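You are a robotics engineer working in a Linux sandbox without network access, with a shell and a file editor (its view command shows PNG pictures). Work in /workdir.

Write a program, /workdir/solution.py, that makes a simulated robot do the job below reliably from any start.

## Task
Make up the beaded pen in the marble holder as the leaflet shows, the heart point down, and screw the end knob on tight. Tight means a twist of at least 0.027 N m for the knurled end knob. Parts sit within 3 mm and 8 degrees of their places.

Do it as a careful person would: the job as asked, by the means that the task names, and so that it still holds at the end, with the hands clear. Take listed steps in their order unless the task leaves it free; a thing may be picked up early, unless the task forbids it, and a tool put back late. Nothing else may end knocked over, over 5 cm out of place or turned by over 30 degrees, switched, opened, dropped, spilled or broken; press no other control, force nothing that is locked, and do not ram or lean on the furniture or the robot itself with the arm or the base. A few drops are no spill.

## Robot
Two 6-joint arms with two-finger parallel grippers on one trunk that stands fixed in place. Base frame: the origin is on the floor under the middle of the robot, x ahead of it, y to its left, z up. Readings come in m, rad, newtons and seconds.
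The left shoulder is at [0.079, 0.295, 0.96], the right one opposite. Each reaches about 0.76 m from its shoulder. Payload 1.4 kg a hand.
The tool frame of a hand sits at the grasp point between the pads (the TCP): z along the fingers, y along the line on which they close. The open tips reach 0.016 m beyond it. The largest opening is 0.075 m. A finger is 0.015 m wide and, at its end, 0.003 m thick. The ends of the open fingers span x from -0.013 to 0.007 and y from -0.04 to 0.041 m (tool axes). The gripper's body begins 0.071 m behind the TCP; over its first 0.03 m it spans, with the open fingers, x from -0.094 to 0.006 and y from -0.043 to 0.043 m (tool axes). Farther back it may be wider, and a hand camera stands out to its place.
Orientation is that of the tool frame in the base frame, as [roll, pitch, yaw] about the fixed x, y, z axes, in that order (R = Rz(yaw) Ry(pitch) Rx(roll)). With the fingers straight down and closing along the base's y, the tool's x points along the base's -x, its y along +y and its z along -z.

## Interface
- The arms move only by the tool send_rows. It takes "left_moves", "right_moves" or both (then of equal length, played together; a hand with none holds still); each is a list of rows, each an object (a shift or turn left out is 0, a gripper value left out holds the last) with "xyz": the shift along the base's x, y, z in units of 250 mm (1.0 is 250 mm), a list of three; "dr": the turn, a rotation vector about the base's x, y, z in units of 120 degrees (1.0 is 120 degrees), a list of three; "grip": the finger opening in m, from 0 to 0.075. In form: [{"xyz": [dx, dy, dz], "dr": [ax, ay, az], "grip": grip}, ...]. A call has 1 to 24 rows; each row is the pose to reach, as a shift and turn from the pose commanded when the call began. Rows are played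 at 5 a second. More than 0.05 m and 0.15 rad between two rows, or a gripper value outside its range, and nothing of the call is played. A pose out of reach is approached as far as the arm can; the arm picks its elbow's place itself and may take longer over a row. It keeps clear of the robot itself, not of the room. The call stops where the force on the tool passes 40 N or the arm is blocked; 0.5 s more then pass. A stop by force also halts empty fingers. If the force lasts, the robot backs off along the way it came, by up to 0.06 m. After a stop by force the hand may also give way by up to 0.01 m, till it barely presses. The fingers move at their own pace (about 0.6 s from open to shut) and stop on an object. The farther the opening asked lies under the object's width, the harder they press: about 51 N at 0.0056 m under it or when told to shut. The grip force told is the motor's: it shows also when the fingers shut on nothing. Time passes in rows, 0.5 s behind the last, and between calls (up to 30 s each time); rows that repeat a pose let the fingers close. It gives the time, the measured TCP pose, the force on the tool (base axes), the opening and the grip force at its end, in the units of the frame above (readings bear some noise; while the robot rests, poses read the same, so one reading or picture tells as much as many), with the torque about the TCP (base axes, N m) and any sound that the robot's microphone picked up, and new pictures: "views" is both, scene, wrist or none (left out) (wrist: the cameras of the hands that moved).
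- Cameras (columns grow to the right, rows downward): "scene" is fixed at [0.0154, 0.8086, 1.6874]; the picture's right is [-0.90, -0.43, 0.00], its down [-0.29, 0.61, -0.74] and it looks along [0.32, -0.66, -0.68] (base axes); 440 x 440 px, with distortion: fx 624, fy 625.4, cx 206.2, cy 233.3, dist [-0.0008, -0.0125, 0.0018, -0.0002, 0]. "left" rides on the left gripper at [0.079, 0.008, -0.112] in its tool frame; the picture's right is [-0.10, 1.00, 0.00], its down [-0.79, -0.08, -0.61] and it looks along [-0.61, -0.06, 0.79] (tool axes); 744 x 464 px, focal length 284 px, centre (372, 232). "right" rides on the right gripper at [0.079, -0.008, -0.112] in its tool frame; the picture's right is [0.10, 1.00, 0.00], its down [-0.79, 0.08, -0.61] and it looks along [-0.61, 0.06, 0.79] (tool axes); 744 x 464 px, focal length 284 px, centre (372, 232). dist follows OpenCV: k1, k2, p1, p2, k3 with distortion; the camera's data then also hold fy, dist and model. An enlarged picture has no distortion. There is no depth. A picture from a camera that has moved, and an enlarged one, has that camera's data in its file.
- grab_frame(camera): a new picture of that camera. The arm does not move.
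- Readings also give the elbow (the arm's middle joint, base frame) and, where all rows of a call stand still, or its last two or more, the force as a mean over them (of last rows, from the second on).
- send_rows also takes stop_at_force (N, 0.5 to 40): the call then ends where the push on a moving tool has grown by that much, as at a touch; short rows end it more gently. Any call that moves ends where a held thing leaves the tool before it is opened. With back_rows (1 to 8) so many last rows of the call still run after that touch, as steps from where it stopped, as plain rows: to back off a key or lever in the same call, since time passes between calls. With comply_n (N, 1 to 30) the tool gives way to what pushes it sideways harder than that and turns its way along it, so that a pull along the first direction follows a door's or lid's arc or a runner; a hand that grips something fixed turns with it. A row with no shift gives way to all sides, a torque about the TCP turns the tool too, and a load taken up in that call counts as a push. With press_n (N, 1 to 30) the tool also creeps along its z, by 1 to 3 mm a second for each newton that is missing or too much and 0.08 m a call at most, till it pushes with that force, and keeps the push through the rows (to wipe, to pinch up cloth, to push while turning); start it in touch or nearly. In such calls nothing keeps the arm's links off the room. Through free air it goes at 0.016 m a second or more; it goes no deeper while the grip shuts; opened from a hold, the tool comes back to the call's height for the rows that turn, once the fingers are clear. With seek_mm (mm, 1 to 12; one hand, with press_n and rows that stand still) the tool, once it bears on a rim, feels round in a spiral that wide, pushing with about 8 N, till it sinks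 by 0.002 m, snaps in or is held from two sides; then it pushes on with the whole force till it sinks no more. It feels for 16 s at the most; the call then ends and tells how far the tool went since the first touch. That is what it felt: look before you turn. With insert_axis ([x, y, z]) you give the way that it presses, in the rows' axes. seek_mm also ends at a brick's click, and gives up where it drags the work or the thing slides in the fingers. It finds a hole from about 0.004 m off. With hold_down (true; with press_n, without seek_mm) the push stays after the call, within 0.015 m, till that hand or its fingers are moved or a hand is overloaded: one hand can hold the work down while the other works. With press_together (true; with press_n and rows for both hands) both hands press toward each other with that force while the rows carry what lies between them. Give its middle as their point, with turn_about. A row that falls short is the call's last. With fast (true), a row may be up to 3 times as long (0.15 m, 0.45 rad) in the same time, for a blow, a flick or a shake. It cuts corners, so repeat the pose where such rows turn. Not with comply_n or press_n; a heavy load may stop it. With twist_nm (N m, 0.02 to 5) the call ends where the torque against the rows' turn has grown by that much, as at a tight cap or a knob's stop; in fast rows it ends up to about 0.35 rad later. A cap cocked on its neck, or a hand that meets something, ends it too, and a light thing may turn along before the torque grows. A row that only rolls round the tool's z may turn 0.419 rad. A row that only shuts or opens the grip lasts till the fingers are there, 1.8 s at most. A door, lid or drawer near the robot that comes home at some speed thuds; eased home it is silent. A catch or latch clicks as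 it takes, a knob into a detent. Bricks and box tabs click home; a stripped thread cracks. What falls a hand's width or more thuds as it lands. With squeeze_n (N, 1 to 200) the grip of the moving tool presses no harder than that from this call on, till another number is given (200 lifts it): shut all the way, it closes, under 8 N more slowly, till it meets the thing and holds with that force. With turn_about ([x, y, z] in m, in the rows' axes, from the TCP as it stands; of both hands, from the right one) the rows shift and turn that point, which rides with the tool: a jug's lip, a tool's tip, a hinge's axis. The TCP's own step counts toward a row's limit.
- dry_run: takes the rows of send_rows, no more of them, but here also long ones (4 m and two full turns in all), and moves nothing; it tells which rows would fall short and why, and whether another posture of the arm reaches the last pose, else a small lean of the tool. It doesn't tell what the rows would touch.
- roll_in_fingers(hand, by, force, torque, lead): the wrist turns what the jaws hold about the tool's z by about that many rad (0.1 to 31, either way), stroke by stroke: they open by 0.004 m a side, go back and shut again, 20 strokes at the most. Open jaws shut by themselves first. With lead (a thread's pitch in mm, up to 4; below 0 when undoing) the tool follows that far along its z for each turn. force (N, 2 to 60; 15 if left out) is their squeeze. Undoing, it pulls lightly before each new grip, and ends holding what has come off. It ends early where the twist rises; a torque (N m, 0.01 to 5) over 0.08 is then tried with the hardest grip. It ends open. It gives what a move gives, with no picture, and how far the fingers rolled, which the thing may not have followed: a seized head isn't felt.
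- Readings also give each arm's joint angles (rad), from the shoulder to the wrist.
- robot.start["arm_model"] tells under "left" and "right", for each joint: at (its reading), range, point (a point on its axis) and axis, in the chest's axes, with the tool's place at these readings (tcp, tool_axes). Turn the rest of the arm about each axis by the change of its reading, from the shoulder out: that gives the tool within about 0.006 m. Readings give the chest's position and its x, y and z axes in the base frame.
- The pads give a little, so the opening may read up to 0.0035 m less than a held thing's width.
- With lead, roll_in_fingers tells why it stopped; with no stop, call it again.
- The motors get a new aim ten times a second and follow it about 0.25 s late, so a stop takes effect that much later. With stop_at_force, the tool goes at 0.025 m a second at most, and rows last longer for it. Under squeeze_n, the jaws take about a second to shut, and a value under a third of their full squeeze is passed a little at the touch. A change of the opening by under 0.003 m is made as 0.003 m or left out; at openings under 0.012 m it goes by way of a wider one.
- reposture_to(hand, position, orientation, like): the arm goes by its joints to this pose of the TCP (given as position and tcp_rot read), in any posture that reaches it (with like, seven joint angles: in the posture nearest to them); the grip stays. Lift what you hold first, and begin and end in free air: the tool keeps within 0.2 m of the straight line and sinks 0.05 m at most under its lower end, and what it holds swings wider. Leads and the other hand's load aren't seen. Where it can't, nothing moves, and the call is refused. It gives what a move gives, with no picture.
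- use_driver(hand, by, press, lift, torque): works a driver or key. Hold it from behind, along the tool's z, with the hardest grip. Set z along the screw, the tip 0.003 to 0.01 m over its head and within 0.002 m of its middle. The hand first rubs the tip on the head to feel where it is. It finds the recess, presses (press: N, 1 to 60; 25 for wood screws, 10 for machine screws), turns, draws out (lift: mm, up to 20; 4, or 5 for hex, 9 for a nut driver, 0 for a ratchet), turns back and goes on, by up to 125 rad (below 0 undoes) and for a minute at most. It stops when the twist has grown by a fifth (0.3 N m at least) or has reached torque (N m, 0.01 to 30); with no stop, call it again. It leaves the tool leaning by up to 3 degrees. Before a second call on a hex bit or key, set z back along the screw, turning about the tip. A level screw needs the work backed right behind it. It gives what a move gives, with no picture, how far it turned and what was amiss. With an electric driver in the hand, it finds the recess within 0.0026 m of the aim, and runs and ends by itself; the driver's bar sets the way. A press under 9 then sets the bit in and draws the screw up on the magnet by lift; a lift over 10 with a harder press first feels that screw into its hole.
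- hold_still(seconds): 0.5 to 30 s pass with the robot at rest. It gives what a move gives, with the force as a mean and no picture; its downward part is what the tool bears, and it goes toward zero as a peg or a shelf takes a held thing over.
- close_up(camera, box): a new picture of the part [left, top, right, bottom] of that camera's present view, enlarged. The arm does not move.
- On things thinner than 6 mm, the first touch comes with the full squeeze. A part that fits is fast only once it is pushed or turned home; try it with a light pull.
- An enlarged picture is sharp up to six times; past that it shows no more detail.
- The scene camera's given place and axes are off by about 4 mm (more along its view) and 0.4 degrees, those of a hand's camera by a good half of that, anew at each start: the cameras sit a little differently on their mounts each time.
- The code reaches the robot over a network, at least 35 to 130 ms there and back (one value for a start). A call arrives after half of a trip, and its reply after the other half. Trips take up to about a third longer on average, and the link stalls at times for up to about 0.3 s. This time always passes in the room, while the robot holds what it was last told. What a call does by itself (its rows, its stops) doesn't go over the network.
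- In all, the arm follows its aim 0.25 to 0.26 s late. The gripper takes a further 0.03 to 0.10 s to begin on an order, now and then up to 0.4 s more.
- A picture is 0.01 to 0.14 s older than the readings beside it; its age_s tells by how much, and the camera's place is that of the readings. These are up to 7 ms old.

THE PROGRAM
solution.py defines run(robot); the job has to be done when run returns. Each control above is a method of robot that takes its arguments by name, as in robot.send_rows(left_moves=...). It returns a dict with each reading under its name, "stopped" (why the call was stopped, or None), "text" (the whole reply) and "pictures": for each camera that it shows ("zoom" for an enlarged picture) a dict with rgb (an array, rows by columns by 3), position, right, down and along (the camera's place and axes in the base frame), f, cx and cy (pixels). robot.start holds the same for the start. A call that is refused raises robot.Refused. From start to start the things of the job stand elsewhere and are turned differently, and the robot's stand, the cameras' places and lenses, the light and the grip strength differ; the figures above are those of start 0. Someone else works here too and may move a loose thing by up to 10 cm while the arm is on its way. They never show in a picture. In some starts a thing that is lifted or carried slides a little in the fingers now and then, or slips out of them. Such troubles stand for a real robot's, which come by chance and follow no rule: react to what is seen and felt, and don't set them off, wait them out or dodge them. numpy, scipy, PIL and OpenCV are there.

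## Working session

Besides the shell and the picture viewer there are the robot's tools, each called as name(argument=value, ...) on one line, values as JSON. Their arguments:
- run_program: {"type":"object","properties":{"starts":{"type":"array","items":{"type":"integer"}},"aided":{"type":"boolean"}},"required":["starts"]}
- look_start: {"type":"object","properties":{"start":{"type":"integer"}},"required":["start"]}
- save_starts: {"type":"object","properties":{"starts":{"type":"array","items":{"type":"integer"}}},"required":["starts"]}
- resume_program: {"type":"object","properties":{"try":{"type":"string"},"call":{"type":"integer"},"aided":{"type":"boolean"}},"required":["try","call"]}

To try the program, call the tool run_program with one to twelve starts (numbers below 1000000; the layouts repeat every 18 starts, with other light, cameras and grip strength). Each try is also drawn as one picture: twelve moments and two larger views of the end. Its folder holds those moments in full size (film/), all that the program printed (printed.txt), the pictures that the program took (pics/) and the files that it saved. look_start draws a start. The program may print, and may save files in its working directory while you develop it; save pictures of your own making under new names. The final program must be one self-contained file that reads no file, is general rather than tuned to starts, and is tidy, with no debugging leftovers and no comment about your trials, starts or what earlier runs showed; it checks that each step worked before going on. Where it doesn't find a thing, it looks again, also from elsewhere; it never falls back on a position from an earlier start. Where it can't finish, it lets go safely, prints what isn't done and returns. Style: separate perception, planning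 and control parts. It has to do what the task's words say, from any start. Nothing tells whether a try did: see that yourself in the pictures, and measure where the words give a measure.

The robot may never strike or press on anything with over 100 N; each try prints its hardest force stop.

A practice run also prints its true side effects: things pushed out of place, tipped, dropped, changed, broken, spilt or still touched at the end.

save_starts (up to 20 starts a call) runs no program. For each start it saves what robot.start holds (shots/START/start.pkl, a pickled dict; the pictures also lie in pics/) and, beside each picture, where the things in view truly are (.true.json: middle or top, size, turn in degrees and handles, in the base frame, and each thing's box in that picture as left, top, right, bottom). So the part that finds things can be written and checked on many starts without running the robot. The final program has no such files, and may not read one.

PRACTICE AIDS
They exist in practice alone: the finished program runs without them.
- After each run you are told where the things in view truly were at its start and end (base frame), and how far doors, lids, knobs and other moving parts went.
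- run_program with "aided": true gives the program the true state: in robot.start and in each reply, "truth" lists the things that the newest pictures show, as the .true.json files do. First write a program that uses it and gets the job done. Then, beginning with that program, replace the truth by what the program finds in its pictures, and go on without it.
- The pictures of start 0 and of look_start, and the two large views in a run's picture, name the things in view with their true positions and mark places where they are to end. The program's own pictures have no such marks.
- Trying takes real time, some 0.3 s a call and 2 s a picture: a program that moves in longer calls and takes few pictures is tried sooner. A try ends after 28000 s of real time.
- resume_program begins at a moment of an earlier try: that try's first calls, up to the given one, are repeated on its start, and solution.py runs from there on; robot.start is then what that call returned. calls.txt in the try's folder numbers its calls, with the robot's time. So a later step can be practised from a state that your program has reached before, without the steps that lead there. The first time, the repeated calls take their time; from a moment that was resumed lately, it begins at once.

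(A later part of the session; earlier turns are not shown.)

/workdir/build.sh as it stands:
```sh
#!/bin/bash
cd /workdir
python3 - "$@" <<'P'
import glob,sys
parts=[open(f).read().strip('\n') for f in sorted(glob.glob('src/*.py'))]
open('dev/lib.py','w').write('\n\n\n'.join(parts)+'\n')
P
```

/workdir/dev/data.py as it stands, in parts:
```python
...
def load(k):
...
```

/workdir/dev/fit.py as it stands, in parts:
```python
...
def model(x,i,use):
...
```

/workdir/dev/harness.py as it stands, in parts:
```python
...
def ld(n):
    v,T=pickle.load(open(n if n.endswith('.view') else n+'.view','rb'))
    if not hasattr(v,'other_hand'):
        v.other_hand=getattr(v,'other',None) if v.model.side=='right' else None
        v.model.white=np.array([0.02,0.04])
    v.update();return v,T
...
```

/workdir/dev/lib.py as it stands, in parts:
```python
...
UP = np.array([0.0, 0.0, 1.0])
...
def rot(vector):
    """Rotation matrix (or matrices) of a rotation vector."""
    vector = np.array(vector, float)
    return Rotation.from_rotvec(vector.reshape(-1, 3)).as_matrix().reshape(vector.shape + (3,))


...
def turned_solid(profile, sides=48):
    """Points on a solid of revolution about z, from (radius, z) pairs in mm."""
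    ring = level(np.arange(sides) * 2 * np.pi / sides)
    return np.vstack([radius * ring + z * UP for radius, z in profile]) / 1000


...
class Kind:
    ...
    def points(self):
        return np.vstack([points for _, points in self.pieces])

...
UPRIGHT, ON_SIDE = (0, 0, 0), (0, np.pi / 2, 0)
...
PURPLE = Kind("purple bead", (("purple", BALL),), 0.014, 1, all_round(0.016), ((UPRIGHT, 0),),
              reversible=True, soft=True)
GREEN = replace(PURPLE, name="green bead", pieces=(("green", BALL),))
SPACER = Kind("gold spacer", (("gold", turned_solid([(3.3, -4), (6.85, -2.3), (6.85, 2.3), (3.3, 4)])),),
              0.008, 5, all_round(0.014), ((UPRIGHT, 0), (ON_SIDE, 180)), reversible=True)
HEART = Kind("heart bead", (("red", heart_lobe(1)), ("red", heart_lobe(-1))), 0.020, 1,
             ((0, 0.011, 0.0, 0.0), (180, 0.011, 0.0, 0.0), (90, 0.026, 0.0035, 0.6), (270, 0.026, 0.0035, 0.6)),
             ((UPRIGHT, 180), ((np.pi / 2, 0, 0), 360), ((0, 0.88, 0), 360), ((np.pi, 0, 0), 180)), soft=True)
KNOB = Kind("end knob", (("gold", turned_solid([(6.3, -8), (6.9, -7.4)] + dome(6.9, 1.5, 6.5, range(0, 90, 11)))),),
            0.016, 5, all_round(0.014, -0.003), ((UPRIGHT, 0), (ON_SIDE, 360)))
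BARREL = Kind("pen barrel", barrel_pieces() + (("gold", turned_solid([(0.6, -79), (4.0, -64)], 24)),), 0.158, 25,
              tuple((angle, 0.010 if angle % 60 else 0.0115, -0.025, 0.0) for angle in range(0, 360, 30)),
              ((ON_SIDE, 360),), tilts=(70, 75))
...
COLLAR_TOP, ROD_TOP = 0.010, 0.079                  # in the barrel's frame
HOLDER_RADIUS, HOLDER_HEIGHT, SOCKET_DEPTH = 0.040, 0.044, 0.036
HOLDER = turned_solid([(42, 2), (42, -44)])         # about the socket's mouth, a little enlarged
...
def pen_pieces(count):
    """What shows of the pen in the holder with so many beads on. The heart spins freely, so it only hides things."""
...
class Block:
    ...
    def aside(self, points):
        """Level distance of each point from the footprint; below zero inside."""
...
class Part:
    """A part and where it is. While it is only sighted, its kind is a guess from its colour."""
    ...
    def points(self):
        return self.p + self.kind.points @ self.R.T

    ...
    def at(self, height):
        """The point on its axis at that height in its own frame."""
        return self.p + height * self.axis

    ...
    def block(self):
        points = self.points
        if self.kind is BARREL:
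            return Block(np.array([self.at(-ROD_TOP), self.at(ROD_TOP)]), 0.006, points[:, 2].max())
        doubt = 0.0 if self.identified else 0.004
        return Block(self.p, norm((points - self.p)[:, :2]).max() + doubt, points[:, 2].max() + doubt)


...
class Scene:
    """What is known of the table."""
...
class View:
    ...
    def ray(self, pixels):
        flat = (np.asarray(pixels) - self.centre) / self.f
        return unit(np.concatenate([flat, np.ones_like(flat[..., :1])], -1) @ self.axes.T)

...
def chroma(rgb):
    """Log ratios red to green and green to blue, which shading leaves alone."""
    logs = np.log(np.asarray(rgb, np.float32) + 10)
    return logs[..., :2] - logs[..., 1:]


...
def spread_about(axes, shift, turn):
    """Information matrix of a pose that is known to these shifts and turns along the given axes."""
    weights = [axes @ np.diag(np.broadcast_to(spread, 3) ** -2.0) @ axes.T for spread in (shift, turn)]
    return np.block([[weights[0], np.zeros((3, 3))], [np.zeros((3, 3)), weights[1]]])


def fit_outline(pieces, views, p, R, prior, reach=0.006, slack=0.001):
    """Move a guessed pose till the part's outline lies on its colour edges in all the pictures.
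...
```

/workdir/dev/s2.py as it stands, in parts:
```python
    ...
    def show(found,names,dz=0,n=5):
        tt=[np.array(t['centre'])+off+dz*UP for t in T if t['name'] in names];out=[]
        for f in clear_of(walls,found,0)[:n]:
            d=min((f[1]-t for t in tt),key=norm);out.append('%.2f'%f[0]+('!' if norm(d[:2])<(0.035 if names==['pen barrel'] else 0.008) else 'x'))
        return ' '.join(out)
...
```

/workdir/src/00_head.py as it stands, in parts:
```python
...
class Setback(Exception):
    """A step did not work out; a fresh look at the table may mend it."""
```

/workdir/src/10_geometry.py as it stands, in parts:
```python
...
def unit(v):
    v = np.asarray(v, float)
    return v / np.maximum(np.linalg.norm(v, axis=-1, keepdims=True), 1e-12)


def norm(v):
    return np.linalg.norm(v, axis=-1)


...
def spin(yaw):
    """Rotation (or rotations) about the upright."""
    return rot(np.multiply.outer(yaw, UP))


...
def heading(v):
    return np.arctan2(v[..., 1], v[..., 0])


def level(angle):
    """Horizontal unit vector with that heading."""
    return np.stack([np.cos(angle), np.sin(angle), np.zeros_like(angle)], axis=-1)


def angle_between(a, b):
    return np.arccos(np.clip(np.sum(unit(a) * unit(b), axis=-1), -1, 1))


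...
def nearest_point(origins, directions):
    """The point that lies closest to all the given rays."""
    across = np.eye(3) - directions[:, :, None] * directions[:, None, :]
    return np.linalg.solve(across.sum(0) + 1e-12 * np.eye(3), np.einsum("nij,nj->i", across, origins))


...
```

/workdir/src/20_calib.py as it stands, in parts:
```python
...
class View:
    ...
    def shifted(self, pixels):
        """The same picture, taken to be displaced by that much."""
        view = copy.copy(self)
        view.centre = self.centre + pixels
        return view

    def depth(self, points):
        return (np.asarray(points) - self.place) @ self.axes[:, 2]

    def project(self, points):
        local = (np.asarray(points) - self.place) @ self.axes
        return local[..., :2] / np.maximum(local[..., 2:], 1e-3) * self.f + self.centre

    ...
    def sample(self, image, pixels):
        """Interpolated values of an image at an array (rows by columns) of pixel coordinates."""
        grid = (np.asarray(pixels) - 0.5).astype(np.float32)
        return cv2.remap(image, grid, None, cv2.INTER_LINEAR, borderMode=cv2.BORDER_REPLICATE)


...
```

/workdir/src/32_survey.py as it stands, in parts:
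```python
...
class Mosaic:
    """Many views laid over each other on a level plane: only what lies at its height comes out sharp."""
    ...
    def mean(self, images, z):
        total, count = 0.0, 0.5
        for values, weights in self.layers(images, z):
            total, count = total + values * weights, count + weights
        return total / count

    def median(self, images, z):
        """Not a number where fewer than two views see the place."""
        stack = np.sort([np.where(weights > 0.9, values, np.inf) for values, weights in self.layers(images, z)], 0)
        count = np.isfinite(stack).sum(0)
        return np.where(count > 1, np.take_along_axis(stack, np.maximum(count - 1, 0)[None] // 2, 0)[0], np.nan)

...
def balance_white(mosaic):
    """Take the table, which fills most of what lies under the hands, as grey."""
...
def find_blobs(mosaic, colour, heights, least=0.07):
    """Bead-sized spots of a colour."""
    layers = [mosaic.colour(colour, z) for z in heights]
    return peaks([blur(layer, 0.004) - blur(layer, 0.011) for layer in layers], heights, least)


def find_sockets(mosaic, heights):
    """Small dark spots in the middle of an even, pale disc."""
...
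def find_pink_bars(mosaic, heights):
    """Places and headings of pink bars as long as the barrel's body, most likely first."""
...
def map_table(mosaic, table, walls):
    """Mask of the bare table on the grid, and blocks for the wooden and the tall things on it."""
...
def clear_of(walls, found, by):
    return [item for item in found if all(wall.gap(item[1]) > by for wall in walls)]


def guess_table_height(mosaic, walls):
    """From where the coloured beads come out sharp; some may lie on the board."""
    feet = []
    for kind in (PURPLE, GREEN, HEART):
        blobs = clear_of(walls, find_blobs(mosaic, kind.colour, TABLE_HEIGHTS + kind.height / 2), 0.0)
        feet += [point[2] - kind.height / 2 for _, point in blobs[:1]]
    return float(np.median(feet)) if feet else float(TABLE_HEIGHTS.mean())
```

```bash
cd /workdir; cat >> src/32_survey.py <<'EOF'


def find_holder(mosaic, table, walls, with_pen):
    """The socket's mouth, found by the pink barrel that stands in it or else as a dark spot; and whether the pen is in."""
    if with_pen:
        posts = clear_of(walls, find_blobs(mosaic, "pink", table + HOLDER_HEIGHT + np.array([0.015, 0.03]), 0.25), 0.03)
        if posts:
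            return np.r_[posts[0][1][:2], table + HOLDER_HEIGHT], True
    sockets = clear_of(walls, find_sockets(mosaic, table + HOLDER_HEIGHT + np.arange(-0.012, 0.009, 0.004)), 0.035)
    if not sockets:
        raise Setback("the marble holder is not to be seen")
    return sockets[0][1], False


def sight_parts(mosaic, scene):
    """Where the loose parts seem to lie, the likeliest of each colour first."""
    heights = scene.table + np.arange(0.002, 0.024, 0.005)
    tall = [block for block in scene.blocks if block.top > scene.table + HOLDER_HEIGHT]

    def on_table(found):
        return [item for item in clear_of(scene.walls, found, 0.0) if norm((item[1] - scene.holder)[:2]) > HOLDER_RADIUS]

    parts = []
    if not scene.pen:
        bars = on_table(find_pink_bars(mosaic, heights[1::3]))
        bars.sort(key=lambda bar: 0.4 * any(block.aside(bar[1]) < 0.01 for block in tall) - bar[0])
        parts += [Part(BARREL, point, spin(yaw) @ rot(ON_SIDE)) for _, point, yaw in bars[:2]]
    for kind, most in ((PURPLE, 2), (GREEN, 2), (HEART, 2), (KNOB, 6)):
        blobs = on_table(find_blobs(mosaic, kind.colour, heights, 0.12))[:most]
        parts += [Part(kind, point) for strength, point in blobs if strength > 0.45 * blobs[0][0]]
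    return parts


def read_scene(views, walls, table=None, with_pen=False):
    """What the survey pictures show. The table's height is worked out unless it is given."""
    mosaic = Mosaic(views)
    if table is None:
        balance_white(mosaic)
    holder, with_pen = find_holder(mosaic, table or guess_table_height(mosaic, walls), walls, with_pen)
    scene = Scene(table or holder[2] - HOLDER_HEIGHT, walls, holder=holder)
    solids = [holder + HOLDER]
    if with_pen:
        scene.pen = Part(BARREL, holder + (ROD_TOP - SOCKET_DEPTH) * UP)
        solids.append(holder + turned_solid([(16, 0), (16, 140)]))
    mosaic = Mosaic(views, solids)
    scene.bare, scene.blocks = map_table(mosaic, scene.table, walls)
    scene.parts = sight_parts(mosaic, scene)
    return scene
EOF
cat > src/35_locate.py <<'EOF'
# =============================================================================
# Perception: exact poses from enlarged pictures
# =============================================================================

FOUND = 0.45        # share of its outline that has to show for a part to count as seen


def shade(view, point, metres):
    """The picture's brightness on a log scale, smoothed over that much at the point's distance."""
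    grey = np.log(view.rgb.mean(2, dtype=np.float32) + 10)
    return cv2.GaussianBlur(grey, None, max(metres * view.f / view.depth(point), 0.5))


def find_bore(views, centre):
    """The direction of a round bead's bore, from the dark mouths that show and those that fail to."""
    k = np.arange(2500) + 0.5
    axes = level(k * 2.399963) * np.sqrt(1 - (k / len(k)) ** 2)[:, None] + (k / len(k))[:, None] * UP
    first = unit(np.cross(axes, [0.6, 0.8, 0.0]))
    angles = np.arange(10)[:, None] * np.pi / 5
    around = np.cos(angles) * first[:, None] + np.sin(angles) * np.cross(axes, first)[:, None]
    scores = np.zeros(len(axes))
    for view in views:
        toward, image = unit(view.place - centre), shade(view, centre, 0.0003)
        facing = axes @ toward
        ends = (axes * np.sign(facing)[:, None])[:, None]
        mouth = view.sample(image, view.project(centre + 0.006 * ends + 0.0011 * around)).mean(1)
        rim = view.sample(image, view.project(centre + 0.007 * ends + 0.0033 * around))
        contrast = np.clip(np.percentile(rim, 25, axis=1) - mouth, 0, 1.2)
        scores += np.clip((np.abs(facing) - 0.2) / 0.35, 0, 1) * (contrast - 0.15)
    weights = np.maximum(scores - scores.max() + 0.1, 0) * (np.abs(axes @ axes[scores.argmax()]) > 0.97)
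    axis = np.linalg.eigh((axes.T * weights) @ axes)[1][:, -1]
    return axis * np.sign(axis[2] + 1e-9)


def lying_along(axis):
    """A part's frame with its bore along the axis and its y level."""
    return spin(heading(axis)) @ rot([0, angle_between(axis, UP), 0])


def resting_guesses(sighting):
    """Each part that has the sighted colour, in each way in which it may lie."""
    if sighting.kind is BARREL:
        turned = [spin(end + nudge) @ sighting.R for end in (0, np.pi) for nudge in (-0.09, 0, 0.09)]
        return [(Part(BARREL, sighting.p + 0.029 * R[:, 2], R), 0.05) for R in turned]
    return [(Part(kind, sighting.p, spin(np.radians(yaw)) @ rot(turn)), 0.2 if period else 0.001)
            for kind in (PURPLE, GREEN, HEART, SPACER, KNOB) if kind.colour == sighting.kind.colour
            for turn, period in kind.rests for yaw in range(0, period or 1, 30)]


def identify(views, sighting):
    """The part that enlarged pictures from different sides show at a sighted place, or None."""
    best, best_score = None, FOUND
    for guess, yaw_spread in resting_guesses(sighting):
        prior = spread_about(np.eye(3), 0.006, [0.015, 0.015, yaw_spread])
        fit = fit_outline(guess.kind.pieces, views, guess.p, guess.R, prior, reach=0.010, slack=0.0005)
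        score = fit.support + 0.03 * (guess.axis[2] > 0.99)
        if score > best_score and min(fit.supports) > 0.6 * FOUND:
            best, best_score = (guess, fit), score
    if best is None:
        return None
    guess, fit = best
    R = spin(heading((fit.R @ guess.R.T)[:, 0])) @ guess.R
    if guess.kind.is_ball:
        axis = find_bore([view.shifted(shift) for view, shift in zip(views, fit.shifts)], fit.p)
        R = np.eye(3) if axis[2] > np.cos(np.radians(25)) else lying_along(axis)
    return Part(guess.kind, fit.p, R, True)


def relocate(views, part):
    """A resting part's pose as the last picture shows it, with the earlier ones for depth; None if it is gone."""
    turning = not part.kind.is_ball and (part.axis[2] < 0.99 or part.kind is HEART)
    prior = spread_about(np.eye(3), 0.004, [0.002, 0.002, 0.05 if turning else 0.002])
    slack = [0.0007 if view.model is views[-1].model else 0.002 for view in views[:-1]] + [0.0001]
    fit = fit_outline(part.kind.pieces, views, part.p, part.R, prior, slack=slack)
    return replace(part, p=fit.p, R=fit.R) if fit.supports[-1] > FOUND else None


def socket_in(view, guess):
    """The ray to the socket's mouth and the heading of one of its flats, or None if it does not show."""
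    def shifts_within(reach, step):
        steps = np.arange(-reach, reach + 1e-6, step) * view.f / view.depth(guess)
        return np.stack(np.meshgrid(steps, steps), -1).reshape(-1, 1, 2)

    def values(points, shifts):
        return view.sample(image, view.project(guess + points.reshape(-1, 3)) + shifts)

    image, shifts = shade(view, guess, 0.0002), shifts_within(0.012, 0.0005)
    disc, ring = turned_solid([(1.5, -1.5), (3.5, -1.5)], 12), turned_solid([(9, 0), (11, 0)], 12)
    darkness = np.median(values(ring, shifts), 1) - values(disc, shifts).mean(1)
    if darkness.max() < 0.45:
        return None
    shifts, image = shifts[darkness.argmax()] + shifts_within(0.002, 0.0002), np.exp(image / 2)
    yaws, scores = np.radians(np.arange(0, 60, 2)), []
    for yaw in yaws:
        out, along = (level(yaw + start + np.arange(6) * np.pi / 3)[:, None] for start in (0, np.pi / 2))
        edges = np.array([apothem * (out + np.linspace(-0.45, 0.45, 6)[:, None] * along) + z * UP
                          for apothem, z in ((0.00525, -0.00155), (0.0068, 0.0))])
        steps = values(edges + 0.0003 * out, shifts) - values(edges - 0.0003 * out, shifts)
        scores.append(np.sqrt(np.abs(steps.reshape(len(shifts), 12, -1).mean(2))).sum(1))
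    k, j = np.unravel_index(np.argmax(scores), (len(yaws), len(shifts)))
    return view.ray(view.project(guess) + shifts[j, 0]), yaws[k]


def locate_socket(views, guess):
    """The socket's mouth and the heading of one of its flats, or None."""
    seen = [socket_in(view, guess) for view in views]
    if any(item is None for item in seen):
        return None
    rays, yaws = map(np.array, zip(*seen))
    return nearest_point(np.array([view.place for view in views]), rays), np.angle(np.exp(6j * yaws).sum()) / 6


def locate_load(views, load):
    """The held part, from the holding hand's picture and then the watching one's, and the pictures made to agree."""
    own, kind = views[0], load.kind
    part, pieces = load.part(own.tcp, own.tool), kind.pieces
    if kind.soft:
        squash = np.eye(3) - max(0.0, 1 - own.opening / load.width) * np.outer(load.turn[1], load.turn[1])
        pieces = tuple((colour, points @ squash) for colour, points in pieces)
    prior = spread_about(own.tool, [0.002, 0.0007, 0.002], 0.002 if kind.is_ball else [0.015, 0.04, 0.015])
    fit = fit_outline(pieces, views, part.p, part.R, prior, reach=0.007, slack=[0.0002, 0.004][:len(views)])
    if fit.supports[0] < 0.7 * FOUND:
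        raise Setback(f"the {kind.name} does not show between the fingers")
    return replace(part, p=fit.p, R=fit.R), [view.shifted(shift) for view, shift in zip(views, fit.shifts)]


def locate_pen(views, pen, count, before=None, slack=0.00005):
    """The standing pen with so many beads on, and the pictures made to agree. before is a part that hides some of it."""
    pieces = pen_pieces(count) + (((None, (before.points - pen.p) @ pen.R),) if before else ())
    prior = spread_about(np.eye(3), 0.004, [0.025, 0.025, 0.002])
    fit = fit_outline(pieces, views, pen.p, pen.R, prior, reach=0.008, slack=slack)
    if min(fit.supports) < 0.6 * FOUND:
        raise Setback("the pen is not where it stood")
    return replace(pen, p=fit.p, R=fit.R), [view.shifted(shift) for view, shift in zip(views, fit.shifts)]


def height_on_pen(views, pen, kind, expected):
    """How high in the barrel's frame a part of this kind sits on the rod, if it is near that height; else None."""
    prior = spread_about(pen.R, [0.0007, 0.0007, 0.004], [0.02, 0.02, 0.2 if kind is HEART else 0.002])
    fits = [fit_outline(kind.pieces, views, pen.at(expected), pen.R @ spin(np.radians(yaw)), prior, 0.005, 0.0003)
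            for yaw in range(0, kind.rests[0][1] or 1, 30)]
    fit = max(fits, key=lambda fit: fit.support)
    offset = (fit.p - pen.p) @ pen.R
    return offset[2] if fit.support > FOUND and norm(offset[:2]) < 0.002 else None
EOF
./build.sh; cat > dev/l1.py <<'EOF'
from harness import *
import os;os.chdir('/workdir/runs/009_start3')
L,Rt,off,V=pickle.load(open('survey.pkl','rb'))[0]
for n,name,kind in(('purple','purple bead',PURPLE),('gold','gold spacer',KNOB),('heart','heart bead',HEART),('knurled','knurled end knob',KNOB),('pen','pen barrel',BARREL),('marble','marble pen holder',None)):
    (a,T),(b,_)=ld(n+'0'),ld(n+'1');t0=time.time()
    for v in(a,b): v.model.white=chroma(np.median(v.rgb[-60:].reshape(-1,3),0)) if kind else v.model.white
    ts=T[name];t=min(ts,key=lambda t:norm(a.project(np.array(t['centre'])+off)-a.size/2));c=np.array(t['centre'])+off
    if kind is None:
        for v in(a,b): r=socket_in(v,c+0.022*UP);print(np.degrees(r[1]))
        p,y=locate_socket([a,b],c+0.022*UP);print((p-c-0.022*UP)*1000,np.degrees(y),t['yaw'],time.time()-t0);continue
    s=Part(kind,c+[0.003,-0.002,0.002])
    if kind is BARREL: s=Part(kind,c+0.029*level(np.radians(t['yaw'])),spin(np.radians(t['yaw']+4))@rot(ON_SIDE))
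    p=identify([a,b],s)
    print(n,p.kind.name,(p.p-c)*1000,np.degrees(angle_between(p.axis,UP)),np.degrees(heading(p.R[:,0] if p.axis[2]>.9 else -p.axis)),t['yaw'],round(time.time()-t0,2))
    if kind is PURPLE: print(find_bore([a,b],p.p)*100)
EOF
python3 dev/l1.py
```

```text
purple purple bead [ 1.7  1.9 -1.1] 0.0 0.0 118.0 0.18
[ 6.3  6.  99.6]
gold gold spacer [ 0.7  1.  -1.3] 0.0 0.001255896792982959 -113.0 1.5
heart heart bead [ 3.   0.8 -2.9] 0.0 65.78517632197787 65.0 3.91
knurled end knob [ 2.9  1.8 -3.5] 0.0 0.0004096748313321934 128.0 0.87
pen pen barrel [ 0.8  3.5 -0.3] 89.99999999999999 93.72599040929211 95.0 0.75
8.0
10.0
[0.7 2.6 0.2] 9.0 9.0 0.33605003356933594
```

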